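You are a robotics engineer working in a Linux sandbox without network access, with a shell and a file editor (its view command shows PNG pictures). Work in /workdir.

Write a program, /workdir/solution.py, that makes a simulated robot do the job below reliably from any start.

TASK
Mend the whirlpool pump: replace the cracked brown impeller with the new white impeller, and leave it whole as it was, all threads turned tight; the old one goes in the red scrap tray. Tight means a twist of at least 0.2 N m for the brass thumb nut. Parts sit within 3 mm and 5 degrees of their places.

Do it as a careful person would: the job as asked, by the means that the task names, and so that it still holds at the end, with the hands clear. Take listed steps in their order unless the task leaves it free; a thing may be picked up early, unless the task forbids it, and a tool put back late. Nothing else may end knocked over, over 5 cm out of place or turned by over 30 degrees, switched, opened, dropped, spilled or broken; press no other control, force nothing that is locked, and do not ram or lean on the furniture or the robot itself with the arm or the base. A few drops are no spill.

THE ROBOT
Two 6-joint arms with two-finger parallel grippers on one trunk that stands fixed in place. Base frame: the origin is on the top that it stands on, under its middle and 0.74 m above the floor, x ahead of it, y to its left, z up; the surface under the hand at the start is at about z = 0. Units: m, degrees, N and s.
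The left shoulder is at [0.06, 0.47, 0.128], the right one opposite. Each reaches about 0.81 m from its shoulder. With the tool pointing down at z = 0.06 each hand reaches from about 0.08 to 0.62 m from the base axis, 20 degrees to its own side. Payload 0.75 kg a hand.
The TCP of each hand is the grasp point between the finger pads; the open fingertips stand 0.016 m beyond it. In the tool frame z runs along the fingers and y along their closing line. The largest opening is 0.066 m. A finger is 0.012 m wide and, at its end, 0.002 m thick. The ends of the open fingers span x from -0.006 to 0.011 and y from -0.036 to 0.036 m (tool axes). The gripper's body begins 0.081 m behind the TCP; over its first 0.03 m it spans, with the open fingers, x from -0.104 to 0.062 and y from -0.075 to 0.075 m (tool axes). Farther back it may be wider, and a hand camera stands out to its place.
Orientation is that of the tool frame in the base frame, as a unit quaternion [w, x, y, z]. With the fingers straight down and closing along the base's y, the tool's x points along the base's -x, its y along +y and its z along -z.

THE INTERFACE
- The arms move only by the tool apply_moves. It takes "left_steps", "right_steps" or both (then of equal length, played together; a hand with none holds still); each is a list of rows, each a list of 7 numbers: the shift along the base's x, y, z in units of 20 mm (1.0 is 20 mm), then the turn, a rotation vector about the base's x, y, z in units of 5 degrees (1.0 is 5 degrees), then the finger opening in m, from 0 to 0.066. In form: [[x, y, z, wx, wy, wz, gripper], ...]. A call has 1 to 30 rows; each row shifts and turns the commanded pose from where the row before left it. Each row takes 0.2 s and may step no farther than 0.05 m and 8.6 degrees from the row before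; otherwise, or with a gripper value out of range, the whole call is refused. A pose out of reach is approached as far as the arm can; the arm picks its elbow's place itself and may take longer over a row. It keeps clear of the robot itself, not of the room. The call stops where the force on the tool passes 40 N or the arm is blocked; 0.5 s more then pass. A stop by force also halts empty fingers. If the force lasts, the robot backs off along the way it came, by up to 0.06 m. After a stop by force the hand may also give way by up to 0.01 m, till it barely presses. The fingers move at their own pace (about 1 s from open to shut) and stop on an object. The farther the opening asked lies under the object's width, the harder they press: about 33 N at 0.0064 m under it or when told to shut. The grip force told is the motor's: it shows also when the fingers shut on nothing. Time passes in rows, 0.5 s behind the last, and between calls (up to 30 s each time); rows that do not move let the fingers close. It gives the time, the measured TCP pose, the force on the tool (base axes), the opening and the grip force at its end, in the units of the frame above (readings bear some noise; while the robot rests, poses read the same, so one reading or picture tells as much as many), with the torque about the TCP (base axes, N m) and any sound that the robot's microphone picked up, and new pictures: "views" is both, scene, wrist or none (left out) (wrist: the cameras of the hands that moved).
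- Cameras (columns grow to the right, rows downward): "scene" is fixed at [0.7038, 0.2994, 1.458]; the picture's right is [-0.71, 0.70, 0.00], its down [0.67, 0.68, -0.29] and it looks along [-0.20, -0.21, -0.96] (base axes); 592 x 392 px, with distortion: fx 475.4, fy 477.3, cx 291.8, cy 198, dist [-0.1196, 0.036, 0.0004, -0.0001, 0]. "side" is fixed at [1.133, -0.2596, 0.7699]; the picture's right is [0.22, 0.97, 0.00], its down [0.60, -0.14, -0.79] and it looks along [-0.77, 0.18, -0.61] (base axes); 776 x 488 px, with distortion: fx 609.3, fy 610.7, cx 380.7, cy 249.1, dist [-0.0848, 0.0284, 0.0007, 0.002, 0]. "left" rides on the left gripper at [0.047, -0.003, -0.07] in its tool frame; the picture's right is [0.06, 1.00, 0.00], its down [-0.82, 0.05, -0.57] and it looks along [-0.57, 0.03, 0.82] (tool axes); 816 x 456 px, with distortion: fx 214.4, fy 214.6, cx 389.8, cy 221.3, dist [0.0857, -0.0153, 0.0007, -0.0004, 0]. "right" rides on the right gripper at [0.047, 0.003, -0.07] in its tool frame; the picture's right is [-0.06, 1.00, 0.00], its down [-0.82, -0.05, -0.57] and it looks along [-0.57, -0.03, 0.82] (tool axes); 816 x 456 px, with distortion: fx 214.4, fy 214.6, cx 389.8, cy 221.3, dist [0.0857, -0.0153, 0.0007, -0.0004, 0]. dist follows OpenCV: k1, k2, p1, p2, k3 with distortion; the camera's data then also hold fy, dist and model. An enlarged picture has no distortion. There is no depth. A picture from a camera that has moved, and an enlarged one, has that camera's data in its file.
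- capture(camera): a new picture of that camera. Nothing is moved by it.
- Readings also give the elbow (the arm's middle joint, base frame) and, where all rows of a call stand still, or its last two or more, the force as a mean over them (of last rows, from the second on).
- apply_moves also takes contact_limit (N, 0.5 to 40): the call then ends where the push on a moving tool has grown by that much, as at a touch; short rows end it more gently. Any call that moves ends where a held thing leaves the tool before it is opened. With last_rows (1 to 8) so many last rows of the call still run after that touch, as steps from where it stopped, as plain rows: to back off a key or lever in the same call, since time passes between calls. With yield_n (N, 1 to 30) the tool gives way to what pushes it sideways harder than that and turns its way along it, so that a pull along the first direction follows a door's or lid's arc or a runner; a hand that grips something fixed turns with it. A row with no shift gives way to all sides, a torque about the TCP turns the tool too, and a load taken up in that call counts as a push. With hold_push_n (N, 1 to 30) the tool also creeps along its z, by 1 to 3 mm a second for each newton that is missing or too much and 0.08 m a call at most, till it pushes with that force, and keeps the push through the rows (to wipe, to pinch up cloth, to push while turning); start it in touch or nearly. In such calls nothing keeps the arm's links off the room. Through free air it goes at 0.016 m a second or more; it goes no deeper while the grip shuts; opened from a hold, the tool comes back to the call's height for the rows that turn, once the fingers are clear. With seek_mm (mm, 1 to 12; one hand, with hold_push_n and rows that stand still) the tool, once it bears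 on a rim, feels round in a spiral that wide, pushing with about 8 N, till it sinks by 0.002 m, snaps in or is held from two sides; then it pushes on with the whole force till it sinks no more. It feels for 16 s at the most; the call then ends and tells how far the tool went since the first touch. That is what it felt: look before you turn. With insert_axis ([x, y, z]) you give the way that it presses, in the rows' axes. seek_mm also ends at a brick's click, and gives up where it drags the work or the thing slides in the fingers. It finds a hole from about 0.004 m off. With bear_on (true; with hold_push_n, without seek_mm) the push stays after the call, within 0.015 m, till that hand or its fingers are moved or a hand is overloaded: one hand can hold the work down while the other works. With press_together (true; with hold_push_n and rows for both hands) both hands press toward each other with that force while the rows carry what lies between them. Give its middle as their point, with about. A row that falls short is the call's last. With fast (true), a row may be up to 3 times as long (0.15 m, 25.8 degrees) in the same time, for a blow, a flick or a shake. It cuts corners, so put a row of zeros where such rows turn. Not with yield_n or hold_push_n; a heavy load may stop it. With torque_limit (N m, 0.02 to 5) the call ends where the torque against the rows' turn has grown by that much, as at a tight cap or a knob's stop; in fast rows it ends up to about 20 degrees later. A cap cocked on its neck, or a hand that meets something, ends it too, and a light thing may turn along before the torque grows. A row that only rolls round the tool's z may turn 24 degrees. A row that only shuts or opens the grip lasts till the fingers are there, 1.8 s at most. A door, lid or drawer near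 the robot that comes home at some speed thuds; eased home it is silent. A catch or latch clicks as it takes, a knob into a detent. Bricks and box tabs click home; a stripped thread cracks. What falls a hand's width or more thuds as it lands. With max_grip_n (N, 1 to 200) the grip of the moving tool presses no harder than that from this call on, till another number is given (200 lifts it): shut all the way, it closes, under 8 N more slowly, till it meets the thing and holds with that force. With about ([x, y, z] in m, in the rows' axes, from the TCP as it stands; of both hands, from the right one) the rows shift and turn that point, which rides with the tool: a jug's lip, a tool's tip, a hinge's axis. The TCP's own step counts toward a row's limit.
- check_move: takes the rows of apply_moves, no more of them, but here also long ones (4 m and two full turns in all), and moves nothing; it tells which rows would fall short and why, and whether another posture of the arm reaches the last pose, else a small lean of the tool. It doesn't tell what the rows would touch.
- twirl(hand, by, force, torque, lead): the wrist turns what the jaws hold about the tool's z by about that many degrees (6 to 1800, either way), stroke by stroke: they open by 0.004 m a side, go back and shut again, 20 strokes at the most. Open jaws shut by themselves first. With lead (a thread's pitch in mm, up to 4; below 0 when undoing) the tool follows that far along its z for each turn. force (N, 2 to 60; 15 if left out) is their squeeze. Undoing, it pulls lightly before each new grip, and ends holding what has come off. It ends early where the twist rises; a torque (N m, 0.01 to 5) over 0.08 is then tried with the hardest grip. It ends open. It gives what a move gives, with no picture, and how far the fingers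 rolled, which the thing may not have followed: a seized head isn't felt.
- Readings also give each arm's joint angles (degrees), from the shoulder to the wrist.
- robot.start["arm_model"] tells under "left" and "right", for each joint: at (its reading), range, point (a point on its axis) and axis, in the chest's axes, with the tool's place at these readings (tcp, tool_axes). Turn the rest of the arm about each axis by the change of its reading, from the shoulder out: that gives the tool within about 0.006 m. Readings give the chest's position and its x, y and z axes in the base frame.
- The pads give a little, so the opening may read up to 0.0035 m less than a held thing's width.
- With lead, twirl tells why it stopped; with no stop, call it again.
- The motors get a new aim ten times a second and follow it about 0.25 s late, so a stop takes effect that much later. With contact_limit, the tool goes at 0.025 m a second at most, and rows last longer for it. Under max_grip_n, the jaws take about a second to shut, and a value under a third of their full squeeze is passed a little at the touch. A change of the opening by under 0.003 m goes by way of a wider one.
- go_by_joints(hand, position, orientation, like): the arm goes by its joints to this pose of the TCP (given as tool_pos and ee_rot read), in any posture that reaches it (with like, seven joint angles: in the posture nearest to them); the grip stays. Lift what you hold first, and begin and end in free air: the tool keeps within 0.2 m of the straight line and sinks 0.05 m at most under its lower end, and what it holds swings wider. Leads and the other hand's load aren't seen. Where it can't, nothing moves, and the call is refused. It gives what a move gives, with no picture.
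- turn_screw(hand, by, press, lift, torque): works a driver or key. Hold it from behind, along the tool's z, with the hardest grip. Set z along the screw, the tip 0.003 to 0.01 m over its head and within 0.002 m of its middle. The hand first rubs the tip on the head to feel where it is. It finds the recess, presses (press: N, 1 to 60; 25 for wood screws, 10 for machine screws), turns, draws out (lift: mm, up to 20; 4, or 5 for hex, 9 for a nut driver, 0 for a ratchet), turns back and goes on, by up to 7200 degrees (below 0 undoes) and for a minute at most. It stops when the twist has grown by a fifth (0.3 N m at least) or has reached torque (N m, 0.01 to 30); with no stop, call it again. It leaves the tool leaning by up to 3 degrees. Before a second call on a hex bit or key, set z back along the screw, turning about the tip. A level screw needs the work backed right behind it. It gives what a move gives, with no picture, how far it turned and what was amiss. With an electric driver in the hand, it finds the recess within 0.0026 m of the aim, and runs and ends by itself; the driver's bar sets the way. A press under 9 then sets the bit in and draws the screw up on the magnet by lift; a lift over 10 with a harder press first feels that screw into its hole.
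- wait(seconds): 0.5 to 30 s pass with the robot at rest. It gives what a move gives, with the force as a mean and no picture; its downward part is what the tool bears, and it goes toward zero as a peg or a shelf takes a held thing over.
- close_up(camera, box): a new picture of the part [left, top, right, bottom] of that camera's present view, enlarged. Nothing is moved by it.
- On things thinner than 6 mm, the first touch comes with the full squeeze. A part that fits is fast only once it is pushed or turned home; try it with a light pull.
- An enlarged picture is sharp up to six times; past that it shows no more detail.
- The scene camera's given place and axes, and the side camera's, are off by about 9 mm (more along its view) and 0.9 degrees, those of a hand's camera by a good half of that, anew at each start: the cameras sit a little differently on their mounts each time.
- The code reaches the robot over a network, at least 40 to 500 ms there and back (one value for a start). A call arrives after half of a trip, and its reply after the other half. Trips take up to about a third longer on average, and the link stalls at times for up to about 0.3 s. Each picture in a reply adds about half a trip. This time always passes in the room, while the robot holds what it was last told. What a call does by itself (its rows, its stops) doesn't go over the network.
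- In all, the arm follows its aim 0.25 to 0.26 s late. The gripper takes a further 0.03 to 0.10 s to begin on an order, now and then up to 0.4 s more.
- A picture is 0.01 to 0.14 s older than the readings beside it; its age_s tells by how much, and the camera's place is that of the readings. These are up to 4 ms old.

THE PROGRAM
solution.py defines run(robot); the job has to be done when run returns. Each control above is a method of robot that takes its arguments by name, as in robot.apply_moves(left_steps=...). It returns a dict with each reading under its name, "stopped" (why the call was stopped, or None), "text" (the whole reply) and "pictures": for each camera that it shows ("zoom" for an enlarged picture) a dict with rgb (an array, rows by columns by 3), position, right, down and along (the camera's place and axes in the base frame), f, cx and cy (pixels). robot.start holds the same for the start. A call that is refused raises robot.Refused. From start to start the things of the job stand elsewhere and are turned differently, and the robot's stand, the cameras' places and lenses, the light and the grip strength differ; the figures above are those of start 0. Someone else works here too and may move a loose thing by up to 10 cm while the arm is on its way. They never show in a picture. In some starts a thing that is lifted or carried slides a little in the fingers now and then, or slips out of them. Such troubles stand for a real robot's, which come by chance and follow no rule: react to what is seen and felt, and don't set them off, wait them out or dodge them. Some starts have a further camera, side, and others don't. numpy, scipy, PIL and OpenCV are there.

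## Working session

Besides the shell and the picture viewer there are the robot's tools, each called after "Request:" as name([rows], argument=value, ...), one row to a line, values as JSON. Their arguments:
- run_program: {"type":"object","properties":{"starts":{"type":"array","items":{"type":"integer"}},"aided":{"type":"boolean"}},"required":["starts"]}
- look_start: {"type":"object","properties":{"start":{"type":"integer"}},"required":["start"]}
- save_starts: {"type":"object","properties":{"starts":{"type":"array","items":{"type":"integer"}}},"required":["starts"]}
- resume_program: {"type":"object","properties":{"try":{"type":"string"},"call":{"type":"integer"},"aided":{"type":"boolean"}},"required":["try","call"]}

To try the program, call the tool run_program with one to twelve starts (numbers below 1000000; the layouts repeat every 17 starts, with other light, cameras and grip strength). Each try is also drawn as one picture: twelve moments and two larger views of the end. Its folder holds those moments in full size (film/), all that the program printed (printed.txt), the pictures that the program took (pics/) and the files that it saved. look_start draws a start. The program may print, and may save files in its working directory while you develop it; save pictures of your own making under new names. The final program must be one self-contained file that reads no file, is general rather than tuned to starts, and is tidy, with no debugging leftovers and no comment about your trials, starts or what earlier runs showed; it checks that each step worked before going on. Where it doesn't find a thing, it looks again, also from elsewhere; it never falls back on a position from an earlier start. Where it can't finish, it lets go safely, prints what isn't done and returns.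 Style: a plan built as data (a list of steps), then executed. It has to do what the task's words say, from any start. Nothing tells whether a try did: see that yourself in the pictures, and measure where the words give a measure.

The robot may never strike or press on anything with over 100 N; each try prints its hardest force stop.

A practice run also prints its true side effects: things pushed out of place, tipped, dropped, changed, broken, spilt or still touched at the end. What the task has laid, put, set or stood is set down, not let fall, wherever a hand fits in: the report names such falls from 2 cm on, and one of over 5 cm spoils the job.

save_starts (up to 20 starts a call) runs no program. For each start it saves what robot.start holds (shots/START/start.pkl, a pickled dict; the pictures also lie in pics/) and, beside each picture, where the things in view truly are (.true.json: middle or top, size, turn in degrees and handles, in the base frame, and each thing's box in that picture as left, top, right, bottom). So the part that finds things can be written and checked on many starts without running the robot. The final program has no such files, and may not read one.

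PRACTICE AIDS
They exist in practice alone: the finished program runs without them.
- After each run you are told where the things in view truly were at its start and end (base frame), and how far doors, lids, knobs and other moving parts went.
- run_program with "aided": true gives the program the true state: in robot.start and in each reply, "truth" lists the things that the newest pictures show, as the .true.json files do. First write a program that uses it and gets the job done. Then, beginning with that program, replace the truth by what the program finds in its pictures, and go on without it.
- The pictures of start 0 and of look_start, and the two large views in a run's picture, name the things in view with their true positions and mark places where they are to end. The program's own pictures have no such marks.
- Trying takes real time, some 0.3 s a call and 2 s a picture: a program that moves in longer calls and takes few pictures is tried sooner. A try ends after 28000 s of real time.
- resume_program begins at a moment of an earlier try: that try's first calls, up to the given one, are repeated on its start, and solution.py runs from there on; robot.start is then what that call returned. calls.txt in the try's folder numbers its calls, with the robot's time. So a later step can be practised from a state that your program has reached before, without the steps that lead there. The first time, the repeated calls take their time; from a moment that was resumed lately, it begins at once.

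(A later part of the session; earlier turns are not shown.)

```bash
cd /workdir && ls && wc -l src/*.py && cat mk.sh && cat src/a_geom.py src/b_fit.py
```

```text
__pycache__
bak
ed.py
exp
fake.py
g0.pkl
lay.py
mk.sh
mont.py
ov.py
pics
reach.py
runs
sc.py
shots
solution.py
src
start0
t1.py
t10.py
t11.py
t12.py
t13.py
t14.py
t15.py
t16.py
t17.py
t18.py
t19.py
t2.py
t3.py
t4.py
t5.py
t6.py
t7.py
t8.py
t9.py
vt.py
vt2.py
  121 src/a_geom.py
  359 src/b_fit.py
  106 src/c_shapes.py
  263 src/d_arm.py
  222 src/e_room.py
  181 src/f_eyes.py
  339 src/g_job.py
   42 src/h_plan.py
 1633 total
#!/bin/bash
cd /workdir; cat src/[a-h]_*.py "$@" > solution.py; python3 -m py_compile solution.py
from dataclasses import dataclass
from functools import cached_property
from itertools import product

import cv2
import numpy as np
from scipy.spatial.transform import Rotation

MM = 0.001
UP = np.array([0.0, 0.0, 1.0])


# ---------------------------------------------------------------- poses

def pose(position=(0, 0, 0), rotation=None):
    """A 4 x 4 pose from a position and a 3 x 3 rotation."""
    matrix = np.eye(4)
    matrix[:3, 3] = position
    if rotation is not None:
        matrix[:3, :3] = rotation
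    return matrix


def turn(vector):
    """The rotation matrix of a rotation vector given in degrees."""
    return cv2.Rodrigues(np.radians(np.asarray(vector, float)))[0]


def turn_vector(rotation):
    return Rotation.from_matrix(rotation[:3, :3]).as_rotvec(degrees=True)


def upright(position, yaw=0.0):
    return pose(position, turn([0, 0, yaw]))


def inverse(matrix):
    return pose(-matrix[:3, :3].T @ matrix[:3, 3], matrix[:3, :3].T)


def carry(matrix, points):
    return np.asarray(points) @ matrix[:3, :3].T + matrix[:3, 3]


def yaw_of(matrix):
    return np.degrees(np.arctan2(matrix[1, 0] - matrix[0, 1], matrix[0, 0] + matrix[1, 1]))


def tilt_of(matrix):
    return angle_between(matrix[..., :3, 2], UP)


def shifted(at, shift):
    at = np.array(at)
    at[..., :3, 3] += shift
    return at


def offset(to, start):
    """The shift and the turn (degrees) from one pose to another, as six numbers in the base's axes."""
    return np.concatenate([to[:3, 3] - start[:3, 3], turn_vector(to @ inverse(start))])


def displaced(at, by):
    """The reverse of offset."""
    return pose(at[:3, 3] + by[:3], turn(by[3:]) @ at[:3, :3])


def heading(angle):
    angle = np.radians(angle)
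    return np.stack([np.cos(angle), np.sin(angle), np.zeros_like(angle)], -1)


def bearing(vector):
    return np.degrees(np.arctan2(vector[..., 1], vector[..., 0]))


def wrap(angle):
    return (angle + 180) % 360 - 180


def norm(vector):
    return float(np.linalg.norm(vector))


def lengths(vectors):
    return np.linalg.norm(vectors, axis=-1)


def unit(vectors):
    return vectors / (lengths(vectors)[..., None] + 1e-12)


def angle_between(first, second):
    return np.degrees(np.arccos(np.clip(np.sum(first * second, -1), -1, 1)))


def excess(values):
    return np.maximum(values, 0)


def grid(middle, span, pitch):
    """A level square of points round a middle."""
    ticks = np.arange(-np.ceil(span / pitch), np.ceil(span / pitch) + 1) * pitch
    return middle + np.stack(np.meshgrid(ticks, ticks, [0.0]), -1)[:, :, 0]


def circle(radius, height, count=16):
    return radius * heading(np.arange(count) * 360 / count) + height * UP


def polygon(corners, count):
    """So many points on each side of a closed polygon."""
    corners = np.array(corners, float)
    return np.vstack([np.linspace(a, b, count, endpoint=False) for a, b in zip(corners, np.roll(corners, -1, 0))])


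def rectangle(half_x, half_y, height, count=6):
    return polygon([(half_x * i, half_y * j, height) for i, j in ((1, 1), (-1, 1), (-1, -1), (1, -1))], count)


# ---------------------------------------------------------------- pictures

WOOD = np.array([0.19, 0.34, 5.25])


class View:
    """One picture with its lens and the pose that the robot tells for its camera."""

    def __init__(self, picture):
        self.rgb = np.asarray(picture["rgb"])
        self.size = np.array(self.rgb.shape[1::-1])
        self.focal = np.array([picture["f"], picture.get("fy", picture["f"])], float)
        self.centre = np.array([picture["cx"], picture["cy"]], float)
        self.dist = np.asarray(picture.get("dist", np.zeros(5)), float)
        u, _, vt = np.linalg.svd(np.column_stack([picture[k] for k in ("right", "down", "along")]))
        self.pose = pose(picture["position"], u @ vt)
        self.smooth = cv2.GaussianBlur(self.rgb.astype(np.float32), (0, 0), 0.8)
        self.hidden = np.zeros(self.rgb.shape[:2], np.uint8)
        self.maps = {}

    def project(self, points):
        """Pixels of points in the camera's frame; what the lens can't see lands far outside."""
        points = np.asarray(points, float)
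        xy = points[..., :2] / np.maximum(points[..., 2:], 1e-3)
        x, y = xy[..., 0], xy[..., 1]
        k1, k2, p1, p2, k3 = self.dist
        r2 = np.minimum(x * x + y * y, 4.5)
        gain = 1 + r2 * (k1 + r2 * (k2 + r2 * k3))
        bent = np.stack([x * gain + 2 * p1 * x * y + p2 * (r2 + 2 * x * x),
                         y * gain + p1 * (r2 + 2 * y * y) + 2 * p2 * x * y], -1)
        return bent * self.focal + self.centre

    def rays(self, pixels):
        """Directions of pixels in the camera's frame, at unit depth."""
        pixels = np.asarray(pixels, float)
        rays = np.concatenate([(pixels - self.centre) / self.focal, np.ones(pixels.shape[:-1] + (1,))], -1)
        for _ in range(12):
            rays[..., :2] -= 0.8 * (self.project(rays) - pixels) / self.focal
        return rays

    def shows(self, pixels, margin=3):
        inside = np.all((pixels > margin) & (pixels < self.size - 1 - margin), -1)
        spot = np.where(inside[..., None], pixels, 0).round().astype(int)
        return inside & (self.hidden[spot[..., 1], spot[..., 0]] == 0)

    def edge_maps(self, blur):
        """For 16 directions of brightening, then 16 of either sign: how near such an edge runs, from 0 to 1."""
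        if blur not in self.maps:
            dx, dy = (cv2.Sobel(self.smooth, cv2.CV_32F, i, 1 - i, scale=0.125) for i in (1, 0))
            channel = np.argmax(dx * dx + dy * dy, 2)[..., None]
            sign = np.sign(np.take_along_axis(dx, channel, 2)[..., 0] * dx.sum(2)
                           + np.take_along_axis(dy, channel, 2)[..., 0] * dy.sum(2))
            dx, dy = (np.take_along_axis(d, channel, 2)[..., 0] * sign for d in (dx, dy))
            strength = np.hypot(dx, dy) / (0.6 + self.smooth.mean(2) / 250) * (self.hidden == 0)
            worth, angle = strength ** 2 / (strength ** 2 + 64), np.arctan2(dy, dx)
            disc = cv2.getStructuringElement(cv2.MORPH_ELLIPSE, (2 * blur + 1,) * 2)
            maps = [worth * np.maximum(np.cos(angle - k * np.pi / 8), 0) ** 12 for k in range(16)]
            maps = [cv2.GaussianBlur(cv2.dilate(m.astype(np.float32), disc), (0, 0), 0.6 * blur) for m in maps]
            self.maps[blur] = np.array(maps + [np.maximum(maps[k], maps[k - 8]) for k in range(16)])
        return self.maps[blur]

    @cached_property
    def tints(self):
        """Masks of the colours that matter, judged against the colour of the table's wood."""
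        logs = np.log(self.smooth + 8)
        tone = np.dstack([logs[..., 0] - logs[..., 1], logs[..., 1] - logs[..., 2], logs[..., 1]])
        likely = np.all(np.abs(tone - WOOD) < (0.14, 0.18, 0.4), 2)
        wood = np.median(tone[likely], 0) if likely.mean() > 0.03 else WOOD
        red, yellow, light = np.moveaxis(tone - wood, 2, 0)
        tints = dict(wood=(np.abs(red) < 0.14) & (yellow > -0.15) & (yellow < 0.22) & (light > -0.5),
                     pale=(tone[..., 1] < 0.6 * wood[1]) & (red < 0) & (tone[..., 0] > -0.04) & (light > -0.65),
                     red=(red > 0.27) & (logs[..., 0] > wood[2] - 1.0),
                     brass=(yellow > 0.2) & (red < 0.12) & (light > -0.7),
                     dark=logs[..., 0] < wood[2] - 0.45)
        span = np.ones((int(self.focal[0] / 25),) * 2, np.uint8)
        tints["paper"] = cv2.morphologyEx(tints["pale"].astype(np.uint8), cv2.MORPH_CLOSE, span) > 0
        rough = cv2.morphologyEx(logs[..., 0], cv2.MORPH_GRADIENT, np.ones((5, 5), np.uint8))
        tints["plain red"] = tints["red"] & (rough < 0.08)
        return tints

    def read_off(self, mask, points):
        """For points of the camera's frame: which are seen and lie in the mask, and which are seen at all."""
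        pixels = self.project(points)
        seen = self.shows(pixels, 1) & (points[..., 2] > 0.02)
        spot = np.where(seen[..., None], pixels, 0).round().astype(int)
        return seen & mask[spot[..., 1], spot[..., 0]], seen

    def hide(self, points):
        """Masks what lies behind the hull of these points of the camera's frame."""
        hull = [cv2.convexHull(np.clip(self.project(points), -20000, 20000).astype(np.int32))]
        cv2.fillPoly(self.hidden, hull, 1)
        cv2.polylines(self.hidden, hull, True, 1, int(3 + 0.02 * self.focal[0]))
        self.maps = {}

    def sample(self, pixels):
        spots = np.asarray(pixels, np.float32)
        return cv2.remap(self.smooth, spots[..., 0], spots[..., 1], cv2.INTER_LINEAR, borderMode=cv2.BORDER_REPLICATE)


# ---------------------------------------------------------------- shapes and their edges

FORM_ERROR = 0.3 * MM


class Lathe:
    """A turned body. Its profile lists (radius, height, mark) in mm, up the outside and in over the top.

    Marks: "o" an edge only where it is an outline, "e" also where both of its faces show, "x" never.
    A further "+" or "-" tells that the picture gets brighter or darker away from the axis.
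    """

    def __init__(self, profile, place=np.eye(4), facets=0, arc=None):
        self.profile, self.place, self.facets, self.arc = profile, place, facets, arc
        self.points = np.array([p[:2] for p in profile], float) * MM
        self.middle = carry(place, [0, 0, self.points[:, 1].mean()])
        step = np.diff(self.points, axis=0)
        normals = np.column_stack([step[:, 1], -step[:, 0]]) / np.hypot(*step.T)[:, None]
        self.normals = np.vstack([[0, -1], normals, [0, 1]])
        slim = np.cos(np.pi / facets) if facets else 1.0
        self.drums = [(min(a[0], b[0]) * slim, a[1], b[1]) for a, b in zip(self.points, self.points[1:])
                      if b[1] > a[1]]

    def moved(self, place):
        return Lathe(self.profile, place @ self.place, self.facets, self.arc)

    def edges(self, eye):
        """Rows of point, tangent, point just clear of the surface, brightness step and whether it shows."""
        eye = carry(inverse(self.place), eye)
        rows = []
        for i, ((r, z), (_, _, mark)) in enumerate(zip(self.points, self.profile)):
            sign = ("+" in mark) - ("-" in mark)
            if "x" not in mark:
                rows.append(self._ring(eye, r, z, self.normals[i], self.normals[i + 1], mark, sign))
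            if i and z - self.points[i - 1, 1] > 4 * MM and r == self.points[i - 1, 0]:
                rows.append(self._wall(eye, r, self.points[i - 1, 1], z, sign))
        if not rows:
            return np.zeros((0, 11))
        rows = np.vstack(rows)
        rows[:, 0:3] = carry(self.place, rows[:, 0:3])
        rows[:, 3:6] = rows[:, 3:6] @ self.place[:3, :3].T
        rows[:, 6:9] = carry(self.place, rows[:, 6:9])
        return rows

    def _ring(self, eye, r, z, below, above, mark, sign):
        count = 24 * int(np.clip(round(r / (8 * MM)) + 1, 1, 6))
        angle = (np.arange(count) + 0.5) * 2 * np.pi / count
        facing, radius = angle, np.full(count, r)
        if self.facets:
            pitch = 2 * np.pi / self.facets
            facing = (np.floor(angle / pitch) + 0.5) * pitch
            radius = r * np.cos(pitch / 2) / np.cos(angle - facing)
        out = np.column_stack([np.cos(facing), np.sin(facing), np.zeros(count)])
        points = np.column_stack([radius * np.cos(angle), radius * np.sin(angle), np.full(count, z)])
        sight = eye - points
        sight /= np.linalg.norm(sight, axis=1)[:, None]
        faces = [n[0] * out + n[1] * UP for n in (below, above)]
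        lit = [np.sum(face * sight, 1) for face in faces]
        shows = (np.maximum(*lit) > 0) if "e" in mark else (lit[0] * lit[1] < 0)
        if self.arc:
            shows &= np.abs(wrap(np.degrees(angle))) <= self.arc
        clear = points + 0.8 * MM * (faces[0] + faces[1])
        return np.column_stack([points, np.cross(UP, out), clear, np.full(count, sign), shows])

    @staticmethod
    def _wall(eye, r, low, high, sign):
        heights = np.linspace(low + MM, high - MM, 12)
        spread = np.degrees(np.arccos(min(1.0, r / max(norm(eye[:2]), 1e-6))))
        rows = []
        for side in (-1, 1):
            out = heading(bearing(eye) + side * spread)
            points = r * out + heights[:, None] * UP
            rows.append(np.column_stack([points, np.tile(side * UP, (12, 1)), points + 0.8 * MM * out,
                                         np.full(12, sign), np.full(12, spread > 25)]))
        return np.vstack(rows)

    def blocks(self, points, eye):
        """Which of the sight lines from the points to the eye pass through this body."""
        back = inverse(self.place)
        start = carry(back, points)
        way = carry(back, eye) - start
        a = np.sum(way[:, :2] ** 2, 1) + 1e-12
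        middle = -np.sum(way[:, :2] * start[:, :2], 1) / a
        miss = np.sum((start[:, :2] + middle[:, None] * way[:, :2]) ** 2, 1)
        rise = np.where(np.abs(way[:, 2]) < 1e-9, 1e-9, way[:, 2])
        blocked = np.zeros(len(start), bool)
        for r, low, high in self.drums:
            half = np.sqrt(np.maximum(r * r - miss, 0) / a)
            t0, t1 = (low - start[:, 2]) / rise, (high - start[:, 2]) / rise
            enter = np.maximum(np.maximum(middle - half, np.minimum(t0, t1)), 0)
            blocked |= enter < np.minimum(middle + half, np.maximum(t0, t1))
        return blocked


class Ridge:
    """A straight edge between two points (mm). With a sign of 1 it is brighter on its right hand in the picture."""

    drums = ()

    def __init__(self, start, end, count, sign=0):
        self.ends, self.count, self.sign = np.array([start, end], float) * MM, count, sign
        self.middle = self.ends.mean(0)

    def moved(self, place):
        return Ridge(*carry(place, self.ends) / MM, self.count, self.sign)

    def edges(self, eye):
        points = np.linspace(*self.ends, self.count + 2)[1:-1]
        rest = np.ones((self.count, 1))
        return np.hstack([points, rest * unit(self.ends[1] - self.ends[0]), points, rest * self.sign, rest])


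def moved(shape, place):
    return [body.moved(place) for body in shape]


def outline(shape, eye):
    """The edge rows of a shape, with those marked as not showing that it hides itself."""
    rows = np.vstack([body.edges(eye) for body in shape])
    for body in shape:
        if body.drums:
            seen = np.flatnonzero(rows[:, 10])
            rows[seen[body.blocks(rows[seen, 6:9], eye)], 10] = 0
    return rows


def trace(view, rows, at):
    """Pixels and picture normals (pointing away from the body's axis) of edge rows, and which of them show."""
    points = carry(at, rows[:, :3])
    pixels = view.project(points)
    along = view.project(points + 1e-4 * rows[:, 3:6] @ at[:3, :3].T) - pixels
    normals = np.column_stack([-along[:, 1], along[:, 0]]) / (np.hypot(*along.T)[:, None] + 1e-12)
    return pixels, normals, (rows[:, 10] > 0) & (points[:, 2] > 0.01) & view.shows(pixels)


def match_edges(view, pixels, normals, signs, reach):
    """For each model point: the offset along its normal to the likeliest picture edge, and that edge's worth."""
    half = int(np.ceil(2.5 * reach)) + 2
    offsets = np.arange(-half, half + 1.0)
    line = pixels[:, None] + offsets[None, :, None] * normals[:, None]
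    across = np.column_stack([normals[:, 1], -normals[:, 0]])[:, None]
    colours = sum(view.sample(line + k * across) for k in (-1.5, 0, 1.5)) / 3
    slope = (colours[:, 2:] - colours[:, :-2]) / 2
    strength = np.sqrt(np.mean(slope ** 2, 2)) / (0.6 + colours[:, 1:-1].mean(2) / 250)
    strength *= slope.sum(2) * signs[:, None] >= 0
    before, here, after = strength[:, :-2], strength[:, 1:-1], strength[:, 2:]
    peaks = (here >= before) & (here > after) & (here > 2.0) & view.shows(line[:, 2:-2], 1)
    place = offsets[2:-2] + 0.5 * (before - after) / np.minimum(before - 2 * here + after, -1e-6) * peaks
    worth = peaks * here / (here + 10.0)
    best = np.argmax(worth * np.exp(-0.5 * (place / reach) ** 2), 1)
    index = np.arange(len(pixels))
    return place[index, best], worth[index, best]


def nudge(at, step, pivot):
    """A pose turned (degrees) about a pivot of its own frame and shifted (mm), both in its own axes."""
    spin = turn(step[3:])
    return at @ pose(pivot - spin @ pivot + step[:3] * MM, spin)


def fit_shape(views, shape, guess, slack, reaches=(6, 4, 3, 2, 1.5, 1, 1)):
    """The pose of a shape in the camera's frame that lays its edges on those of the views.

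    slack gives how far the guess may be off: three shifts (mm) and three turns (degrees) in the shape's axes.
    Returns the pose, the share of the edges in view that were matched, and how many those are.
    """
    pivot = np.mean([body.middle for body in shape], 0)
    state, slack = np.zeros(6), np.maximum(slack, 1e-3)
    share, count = 0.0, 0
    for reach in reaches:
        at = nudge(guess, state, pivot)
        rows = outline(shape, inverse(at)[:3, 3])
        slopes, gaps, worths, widths = [], [], [], []
        for view in views:
            pixels, normals, seen = trace(view, rows, at)
            if seen.sum() < 5:
                continue
            pixels, normals, points = pixels[seen], normals[seen], rows[seen, :3]
            width = max(reach, FORM_ERROR * view.focal[0] / np.median(carry(at, points)[:, 2]))
            gap, worth = match_edges(view, pixels, normals, rows[seen, 9], width)
            moves = [view.project(carry(nudge(guess, state + 0.01 * e, pivot), points)) - pixels for e in np.eye(6)]
            slopes.append(np.column_stack([np.sum(m * normals, 1) / 0.01 for m in moves]))
            gaps.append(gap)
            worths.append(worth)
            widths.append(np.full(len(gap), width))
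        if not gaps:
            return at, 0.0, 0
        slopes, gaps, worths, widths = map(np.concatenate, (slopes, gaps, worths, widths))
        step = np.zeros(6)
        for _ in range(4):
            rest = gaps - slopes @ step
            weights = 0.15 * worths / widths ** 2 / (1 + (rest / (0.7 * widths)) ** 2) ** 2
            step = np.linalg.solve(slopes.T @ (weights[:, None] * slopes) + np.diag(slack ** -2.0),
                                   slopes.T @ (weights * gaps) - state / slack ** 2)
        state += step
        hits = np.minimum(worths / 0.35, 1) * np.exp(-0.5 * ((gaps - slopes @ step) / widths) ** 2)
        share, count = float(hits.mean()), len(gaps)
    return nudge(guess, state, pivot), share, count


def search_shape(view, shape, guesses, plane, span, blur, keep):
    """The best few poses among the guesses, each shifted by up to span (m) along the x and y axes of plane."""
    maps, found = view.edge_maps(blur), []
    for guess in guesses:
        rows = outline(shape, inverse(guess)[:3, 3])
        rows = rows[rows[:, 10] > 0]
        rows = rows[np.linspace(0, len(rows) - 1, min(len(rows), 220)).astype(int)]
        _, normals, _ = trace(view, rows, guess)
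        bins = np.round(np.arctan2(normals[:, 1], normals[:, 0]) * 8 / np.pi).astype(int)
        bins = np.where(rows[:, 9] == 0, bins % 16 + 16, (bins + 8 * (rows[:, 9] < 0)) % 16)
        points = carry(guess, rows[:, :3])
        pitch = 1.2 * blur * max(np.median(points[:, 2]), 0.05) / view.focal[0]
        shifts = grid(np.zeros(3), span, pitch) @ plane[:3, :3].T
        pixels = view.project(points + shifts[:, :, None])
        seen = view.shows(pixels)
        spot = np.where(seen[..., None], pixels, 0).round().astype(int)
        score = np.where(seen, maps[bins, spot[..., 1], spot[..., 0]], 0.25).mean(2).astype(np.float32)
        for j, i in np.argwhere(score >= cv2.dilate(score, np.ones((5, 5), np.uint8))):
            found.append((score[j, i], shifted(guess, shifts[j, i])))
    found.sort(key=lambda item: -item[0])
    return [at for _, at in found[:keep]]


def find_shape(view, shape, guesses, plane, span, slack, blur=3, keep=4):
    """Searches for a shape and fits it; gives what fit_shape gives for the best match."""
    reaches = tuple(blur * k for k in (2.5, 2, 1.5, 1.2, 1)) + (2, 1.5, 1, 1)
    fits = [fit_shape([view], shape, at, slack, reaches)
            for at in search_shape(view, shape, guesses, plane, span, blur, keep)]
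    return max(fits, key=lambda fit: (fit[1] - 0.25) * np.sqrt(fit[2]))


def search_pattern(view, camera, pattern, middle, span, pitch, yaws):
    """The score and the upright pose with which a pattern of colours fits best round the middle.

    A pattern lists (points in mm, tint, whether they show it).
    """
    def scores(spots, yaw):
        total = 0
        for points, tint, wanted in pattern:
            placed = carry(inverse(camera), spots)[..., None, :] + points * MM @ (camera[:3, :3].T @ turn(UP * yaw)).T
            hits, seen = view.read_off(view.tints[tint], placed)
            right = (hits if wanted else seen & ~hits).sum(-1)
            total = total + (right + 0.6 * (~seen).sum(-1)) / len(points)
        return total / len(pattern)

    found, spots, step = [], grid(middle, span, pitch), np.ptp(yaws[:2])
    coarse = np.array([scores(spots, yaw) for yaw in yaws])
    best = coarse.max(0)
    for _ in range(8):
        j, i = np.unravel_index(best.argmax(), best.shape)
        spot, yaw = spots[j, i], yaws[coarse[:, j, i].argmax()]
        for scale in (1, 1, 0.5):
            near = grid(spot, pitch * scale, pitch * scale / 3).reshape(-1, 3)
            turns = np.unique(yaw + step * scale * np.linspace(-1, 1, 5))
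            fine = np.array([scores(near, yaw) for yaw in turns])
            k, n = np.nonzero(fine >= fine.max() - 0.01)
            spot, yaw = near[n].mean(0), turns[k].mean()
        found.append((fine.max(), upright(spot, yaw)))
        best[max(j - 2, 0):j + 3, max(i - 2, 0):i + 3] = -1
    return max(found, key=lambda item: item[0])
```

```bash
cd /workdir && cat src/c_shapes.py src/d_arm.py
```

```text
# ---------------------------------------------------------------- the things of the job (lengths in mm)

NUTS = ("the first nut", "the second nut", "the third nut")
OLD, NEW, LID = "the brown impeller", "the white impeller", "the cover"

DECK = 135 * MM
NUT_TIGHT, NUT_LOOSE, STUD_TIP, SHAFT_TIP = 6 * MM, 12 * MM, 21 * MM, 26 * MM
STUDS = [upright(78 * MM * heading(angle), angle) for angle in (90, -20, 200)]

FLANGE = [Lathe([(93.5, -8.5, "o+"), (93.5, 0, "o+")], facets=24)]
COVER = [
    Lathe([(60, 0, "e-"), (60, 6, "o-"), (52.9, 6, "x"), (52.9, 24.7, "o"), (49.4, 29, "o"), (24.9, 29, "x"),
           (24.9, 64, "o"), (20, 64, "e+")], facets=32),
    Lathe([(13.5, 54, "x"), (13.5, 91.7, "o"), (9, 91.7, "e+")], pose([0, 0, 15.7 * MM], turn([90, 0, 0]))),
    *[Lathe([(13, 0, "o"), (13, 6, "o")], stud, arc=115) for stud in STUDS],
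]
RIM = [
    *FLANGE,
    Lathe([(55.3, 0.5, "e-"), (51.45, 0.5, "e+")]),
]
STUD = [Lathe([(3, 0, "e-"), (3, 19.9, "o-"), (1.9, 21, "o-")])]
SHAFT = [Lathe([(13, 0, "o-"), (13, 4, "o-"), (6, 4, "x"), (6, 24.1, "o"), (4.1, 26, "o")])]
NUT = [Lathe([(7.35, 0, "e"), (7.35, 24.5, "x"), (13.05, 24.5, "o"), (13.05, 38, "o"), (3.1, 38, "e+")])]
VANE = [Ridge((*start, 15), (*end, 15), 6) for start, end in (
    ((14.4, -0.4), (25.6, 9.8)), ((12.7, 1.4), (23.4, 11.2)), ((25.6, 9.8), (29.9, 24.7)), ((23.4, 11.2), (27.5, 25.3)))]
IMPELLER = [
    Lathe([(40, 0, "o"), (40, 3, "o"), (12, 3, "x"), (12, 30.4, "o"), (10.4, 32, "o")], facets=32),
    *[edge for angle in range(0, 360, 60) for edge in moved(VANE, upright((0, 0, 0), angle))],
]

BOARD = pose([0, -29 * MM, 132 * MM], turn([63, 0, 0]))
PUMP_COLOURS = [(circle(68, 0), "dark", True), (circle(86, 0), "dark", True), (circle(112, 0), "dark", False),
                (circle(36, 29), "pale", True)]
COVER_COLOURS = [(circle(32, 29), "pale", True), (circle(50, 20), "pale", True), (circle(80, 0), "pale", False)]
IMPELLER_COLOURS = [(np.vstack([circle(34, 5), circle(18, 15, 8)]), "pale", True), (circle(52, 0), "pale", False)]
TRAY_COLOURS = [(rectangle(71, 61, 28), "red", True), (rectangle(92, 82, 22), "red", False),
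                (np.vstack([rectangle(42, 34, 4, 4), circle(20, 4, 8)]), "plain red", True)]
LEAFLET_COLOURS = [(carry(BOARD, rectangle(x * MM, y * MM, 0, 8)) / MM, "paper", inside)
                   for x, y, inside in ((198, 136, True), (150, 90, True), (225, 164, False), (250, 190, False))]


def finger_edges(opening):
    """The edges of both fingertips as the hand camera sees them, in the tool's frame."""
    edges, y = [], opening / 2 / MM + 0.2
    for side in (-1, 1):
        near, far, back = (7.5, side * y, 16), (-2.3, side * y, 16), (7.5, side * (y + 1.5), 16)
        for start, end, count in ((far, near, 16), ((-12.4, side * (y + 2.6), -14), far, 24),
                                  (near, back, 2), (back, (13.7, side * (y + 14), -14), 24)):
            edges.append(Ridge(start, end, count, -side))
    return edges


def finger_outline(opening, side):
    corners = np.array([[-2.3, 0, 16], [7.5, 0, 16], [7.5, 2, 16], [17, 18, -25], [30, 40, -50], [0, 60, -60],
                        [-19, 3, -50]]) * MM + [0, opening / 2, 0]
    corners *= [1, side, 1]
    return polygon(corners, 7)


@dataclass(eq=False)
class Part:
    """A loose part of the pump, with its frame at the middle of its underside. Lengths are in metres."""

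    name: str
    shape: list
    tint: str
    radius: float
    height: float
    pinch: float                # the height at which it is gripped
    width: float                # its width there
    period: int                 # the turn after which it looks the same, 0 for a round thing
    seat: np.ndarray            # its place in the pump's frame
    on_pump: np.ndarray = None  # where it is in that frame, as long as it is on the pump
    at: np.ndarray = None
    lost: bool = False
    thread: float = 0.0         # the degrees that a nut is still to be undone

    @property
    def opening(self):
        return min(self.width + 0.02, 0.066)

    @property
    def rise(self):
        """How far the hand goes up to be well clear of it."""
        return self.height - self.pinch + 0.04

    @property
    def middle(self):
        return carry(self.at, UP * self.pinch)

    def slack(self, shift, tilt):
        return [shift, shift, shift, tilt, tilt, tilt if self.period else 0.01]


def pump_parts():
    """The parts by name, as they are at the start."""
    nuts = [Part(name, NUT, "brass", 0.013, 0.038, 0.030, 0.0255, 0, shifted(stud, UP * NUT_TIGHT), thread=2400)
            for name, stud in zip(NUTS, STUDS)]
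    old, new = (Part(name, IMPELLER, tint, 0.04, 0.032, 0.027, 0.024, 60, pose(UP * 4 * MM))
                for name, tint in ((OLD, "dark"), (NEW, "pale")))
    cover = Part(LID, COVER, "pale", 0.092, 0.064, 0.044, 0.05, 360, pose())
    for part in (*nuts, old, cover):
        part.on_pump = part.seat
    return {part.name: part for part in (*nuts, old, new, cover)}


# ---------------------------------------------------------------- the arms

OPEN, SHUT, STROKE_GAP = 0.066, 0.0, 0.038
PADS = 7 * MM
RUN_UP = (0.5, -2.2, -2.4, 1.2, 1.6, 1.2)


class Trouble(Exception):
    """A step did not come out as it should."""


def grip_pose(point, yaw, lean=0.0):
    """The tool with its pads at a point: fingers down and leaning forward about their closing line, front to yaw."""
    ahead, lean = heading(yaw), np.radians(lean)[..., None]
    left, along = np.cross(UP, ahead), np.sin(lean) * ahead - np.cos(lean) * UP
    columns = np.stack(np.broadcast_arrays(np.cross(left, along), left, along, point - PADS * along), -1)
    return np.concatenate([columns, np.broadcast_to([0, 0, 0, 1], columns.shape[:-2] + (1, 4))], -2)


def grip_of(tool):
    """Point, yaw and lean of a tool pose: the reverse of grip_pose."""
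    along, yaw = tool[..., :3, 2], bearing(tool[..., :3, 1]) - 90
    return tool[..., :3, 3] + PADS * along, yaw, np.degrees(np.arctan2(np.sum(along * heading(yaw), -1), -along[..., 2]))


def between(start, end, length=0.03):
    """Evenly spaced poses on the straight way from start (left out) to end, a row apart."""
    shift, spin = end[:3, 3] - start[:3, 3], turn_vector(end @ inverse(start))
    rolls = norm(shift) < 1e-9 and norm(np.cross(spin, start[:3, 2])) < 1e-6
    count = int(max(1, np.ceil(norm(shift) / length), np.ceil(norm(spin) / (23.5 if rolls else 8.4))))
    return [pose(start[:3, 3] + shift * k / count, turn(spin * k / count) @ start[:3, :3])
            for k in range(1, count + 1)]


def close_up(robot, camera, lens, point, radius):
    """An enlarged picture round a point that is given in the camera's frame."""
    half = np.clip(lens.focal[0] * radius / max(point[2], 0.02), lens.size[1] / 12, lens.size[1] / 2)
    half = half * lens.size / lens.size[1]
    middle = np.clip(lens.project(point), half, lens.size - half)
    box = [int(round(edge)) for edge in (*(middle - half), *(middle + half))]
    return View(robot.close_up(camera=camera, box=box)["pictures"]["zoom"])


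class Arm:
    """One arm with its gripper and its hand camera.

    Poses are given as the tool truly stands. The motors' readings are off from that by a small turn, the twist,
    which is measured from the pump, since that stands upright. An aim is a pose as the motors are told it.
    """

    def __init__(self, robot, side):
        self.robot, self.side = robot, side
        start, model = robot.start, robot.start["arm_model"][side]
        chest = pose(start["chest position"], np.array(start["chest axes"]).T)
        _, self.shoulder, _, elbow, _, wrist, _, tcp = carry(chest, [*model["point"], model["tcp"]])
        self.upper, self.fore, self.palm = norm(elbow - self.shoulder), norm(wrist - elbow), norm(tcp - wrist)
        self.stretch = 0.977 * (self.upper + self.fore)
        self.parking = grip_pose([self.shoulder[0] + 0.24, self.shoulder[1], 0.325], 0.0, 15.0)
        self.twist, self.lag = np.eye(3), np.zeros(6)
        self.load, self.grasp, self.calibrated = None, None, False
        self.note(start)
        self.aim, self.opening = self.read, OPEN
        self.lens = View(start["pictures"][side])
        self.mount = inverse(self.read) @ self.lens.pose

    def note(self, reply):
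        w, x, y, z = reply[self.side + "_ee_rot"]
        self.read = pose(reply[self.side + "_tool_pos"], Rotation.from_quat([x, y, z, w]).as_matrix())
        self.width, self.joints = reply[self.side + "_width"], reply[self.side + "_joint angles"]
        self.push = reply[self.side + "_force"][2]
        self.torque = -np.dot(reply[self.side + "_wrist_torque"], self.read[:3, 2])
        self.reply = reply

    # ---- where the arm is and what it can reach

    def waist(self, at):
        return turn(UP * bearing(at[:3, 3] - self.shoulder))

    def as_true(self, at):
        return pose(at[:3, 3], self.waist(at) @ self.twist @ self.waist(at).T @ at[:3, :3])

    def as_read(self, at):
        return pose(at[:3, 3], self.waist(at) @ self.twist.T @ self.waist(at).T @ at[:3, :3])

    @property
    def tool(self):
        return self.as_true(self.read)

    @property
    def camera(self):
        return self.tool @ self.mount

    def level(self, at):
        """Corrects the twist by a thing, seen at this pose, that truly stands upright; gives its pose anew."""
        in_tool = inverse(self.tool) @ at
        axis = self.waist(self.read).T @ (self.read @ in_tool)[:3, 2]
        self.twist = turn(unit(np.cross(axis, UP)) * angle_between(axis, UP))
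        return self.tool @ in_tool

    def skeleton(self, tools):
        """Elbow, wrist and the six joint axes for a stack of tool poses."""
        wrist = tools[..., :3, 3] - self.palm * tools[..., :3, 2]
        span = wrist - self.shoulder
        length = lengths(span)[..., None]
        side = unit(np.cross(UP, span))
        ahead = np.minimum((self.upper ** 2 - self.fore ** 2 + length ** 2) / (2 * length), self.upper)
        elbow = self.shoulder + (ahead * span + np.sqrt(self.upper ** 2 - ahead ** 2) * np.cross(span, side)) / length
        fore = unit(wrist - elbow)
        return elbow, wrist, (UP, side, side, fore, unit(np.cross(fore, tools[..., :3, 2])), tools[..., :3, 2])

    def strain(self, tools):
        """How awkward tool poses are for the arm; infinite where a joint would come near its end."""
        _, wrist, (_, side, _, fore, bend, along) = self.skeleton(tools)
        spare = self.stretch - lengths(wrist - self.shoulder)
        pitch, swivel = angle_between(fore, along), angle_between(bend, side)
        roll = angle_between(bend, tools[..., :3, 1])
        fine = ((spare > -1e-6) & (lengths((wrist - self.shoulder)[..., :2]) > 0.15)
                & (pitch > 14) & (pitch < 120) & (swivel < 100) & (roll < 166))
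        return np.where(fine, 40 * excess(0.04 - spare) + (swivel / 50) ** 2 + (roll / 80) ** 2, np.inf)

    def in_reach(self, tools):
        """The poses, drawn in toward the shoulder as far as the arm's length asks."""
        span = tools[..., :3, 3] - self.palm * tools[..., :3, 2] - self.shoulder
        widest = np.sqrt(excess(self.stretch ** 2 - span[..., 2] ** 2))
        return shifted(tools, -excess(lengths(span[..., :2]) - widest)[..., None] * heading(bearing(span)))

    # ---- moving

    def send(self, moves, torque_limit=None):
        """Plays aims and finger openings in their order. Tells whether the torque limit ended it."""
        rows, last, opening = [], self.aim, self.opening
        for move in moves:
            if np.isscalar(move):
                opening, move = move, last
            for aim in between(last, self.in_reach(move)):
                shift, spin = aim[:3, 3] - last[:3, 3], turn_vector(aim @ inverse(last))
                rows.append((aim, [*map(float, shift / 0.02), *map(float, spin / 5), float(opening)]))
                last = aim
        limits = {"torque_limit": torque_limit} if torque_limit else {}
        for first in range(0, len(rows), 30):
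            aims, steps = zip(*rows[first:first + 30])
            self.note(self.robot.apply_moves(**{self.side + "_steps": list(steps)}, **limits))
            stopped = self.reply["stopped"] or ""
            self.aim, self.opening = self.read if stopped else aims[-1], steps[-1][-1]
            if self.load:
                part = self.load
                part.at = self.tool @ self.grasp
                if self.width < 0.5 * part.width or "left the tool" in stopped:
                    self.load, part.lost = None, True
                    raise Trouble(f"{part.name} slipped out of the fingers")
            if "torque grew" in stopped:
                return True
            if stopped:
                raise Trouble(f"the {self.side} arm was {stopped}")
        return False

    def reset(self, aim):
        """Tells the motors an aim close by outright, after a stop has left the last one unknown."""
        x, y, z, w = map(float, Rotation.from_matrix(aim[:3, :3]).as_quat())
        self.note(self.robot.go_by_joints(hand=self.side, position=aim[:3, 3].tolist(), orientation=[w, x, y, z],
                                          like=self.joints))
        self.aim = aim

    def follow(self, poses):
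        self.send([self.as_read(at) for at in poses])

    def rise(self, height):
        self.send(between(self.aim, shifted(self.aim, UP * height), 0.01))

    def press(self, depth, force, step=2.5 * MM):
        """Goes on down by up to depth, till the tool bears on something with this force; tells whether it does."""
        free = self.push
        for _ in range(int(np.ceil(depth / step))):
            self.rise(-step)
            if self.push - free > force or "snap" in self.reply["text"]:
                return True
        return False

    def pull(self, height, force):
        """Draws the tool up by height, unless it is held back with this force; tells whether it got there."""
        start = self.read[2, 3]
        for _ in range(9):
            self.rise(6 * MM)
            if -self.push > force or self.read[2, 3] - start > height:
                break
        return -self.push <= force

    def leading(self, target):
        """The aim that brings the tool to a target if it lags as it does when it is lowered."""
        return displaced(self.as_read(target), self.lag)

    def note_lag(self, weight=1.0):
        self.lag += weight * (offset(self.aim, self.read) - self.lag)

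    def run_up(self, aim):
        """The moves that end at an aim with each joint eased in from the same side as always.

        Friction holds each joint anywhere within a band, so the tool's place depends on where it comes from. The
        sides are those from which the joints come when the tool is lowered.
        """
        elbow, wrist, axes = self.skeleton(aim)
        points, moves = (self.shoulder, self.shoulder, elbow, wrist, wrist, wrist), []
        for share in (1, 1, 0.6, 0.33, 0.16, 0.06, 0):
            back = np.eye(4)
            for point, axis, angle in zip(points, axes, RUN_UP):
                back = back @ pose(point, turn(axis * angle * share)) @ pose(-point)
            moves.append(back @ aim)
        return moves

    def settle(self, target, tolerance=MM, tries=2):
        """Brings the tool exactly to a pose close by: the lag of one run is taken up in the next."""
        for _ in range(tries):
            self.send(self.run_up(self.leading(target)))
            miss = self.read[:3, 3] - target[:3, 3]
            self.note_lag(1.0 if norm(miss) > 2.5 * MM else 0.6)
            if norm(miss[:2]) < tolerance and abs(miss[2]) < 3 * MM:
                return

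    # ---- seeing

    def look(self, point=None, radius=0.03):
        """A picture of the hand camera with the fingers masked; with a point, also an enlarged one round that."""
        self.lens = View(self.robot.capture(camera=self.side)["pictures"][self.side])
        views = [self.lens]
        if point is not None:
            views.append(close_up(self.robot, self.side, self.lens, carry(inverse(self.camera), point), radius))
        for view in views:
            for side in (-1, 1):
                view.hide(carry(inverse(self.mount), finger_outline(self.width, side)))
        return views

    def mask(self, views, shape, at):
        """Masks a thing at this pose in the pictures."""
        for body in moved(shape, inverse(self.camera) @ at):
            for radius, low, high in body.drums:
                for view in views:
                    view.hide(carry(body.place, np.vstack([circle(radius, low), circle(radius, high)])))

    def fit(self, views, shape, guess, slack):
        """The pose of a shape close to a guess, and the share of its edges that were found."""
        at, share, count = fit_shape(views, shape, inverse(self.camera) @ guess, np.array(slack, float))
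        return self.camera @ at, share * min(1.0, count / 30)

    def find(self, views, shape, guesses, span, slack):
        """Like fit, for a shape that lies within span of one of the guesses."""
        base = inverse(self.camera)
        at, _, _ = find_shape(views[0], shape, base @ np.array(guesses), base, span, np.array(slack, float))
        return self.fit(views, shape, self.camera @ at, slack)

    def calibrate(self):
        """Measures from the fingertips where the hand camera truly sits."""
        self.lens = View(self.robot.capture(camera=self.side)["pictures"][self.side])
        edges, told = finger_edges(self.width), inverse(self.mount)
        slack = np.array([8, 8, 8, 0.3, 0.3, 0.3])
        guesses = [told @ pose([0, 0, z * MM]) for z in range(-16, 17, 2)]
        at, _, _ = find_shape(self.lens, edges, guesses, told, 0.016, slack, blur=2, keep=5)
        zoom = close_up(self.robot, self.side, self.lens, carry(at, [0, 0, 0.004]), 0.024)
        at, share, _ = fit_shape([self.lens, zoom], edges, pose(at[:3, 3], told[:3, :3]), slack, (4, 3, 2, 1.5, 1, 1))
        if share > 0.6:
            self.mount, self.calibrated = inverse(at), True
        return share
```

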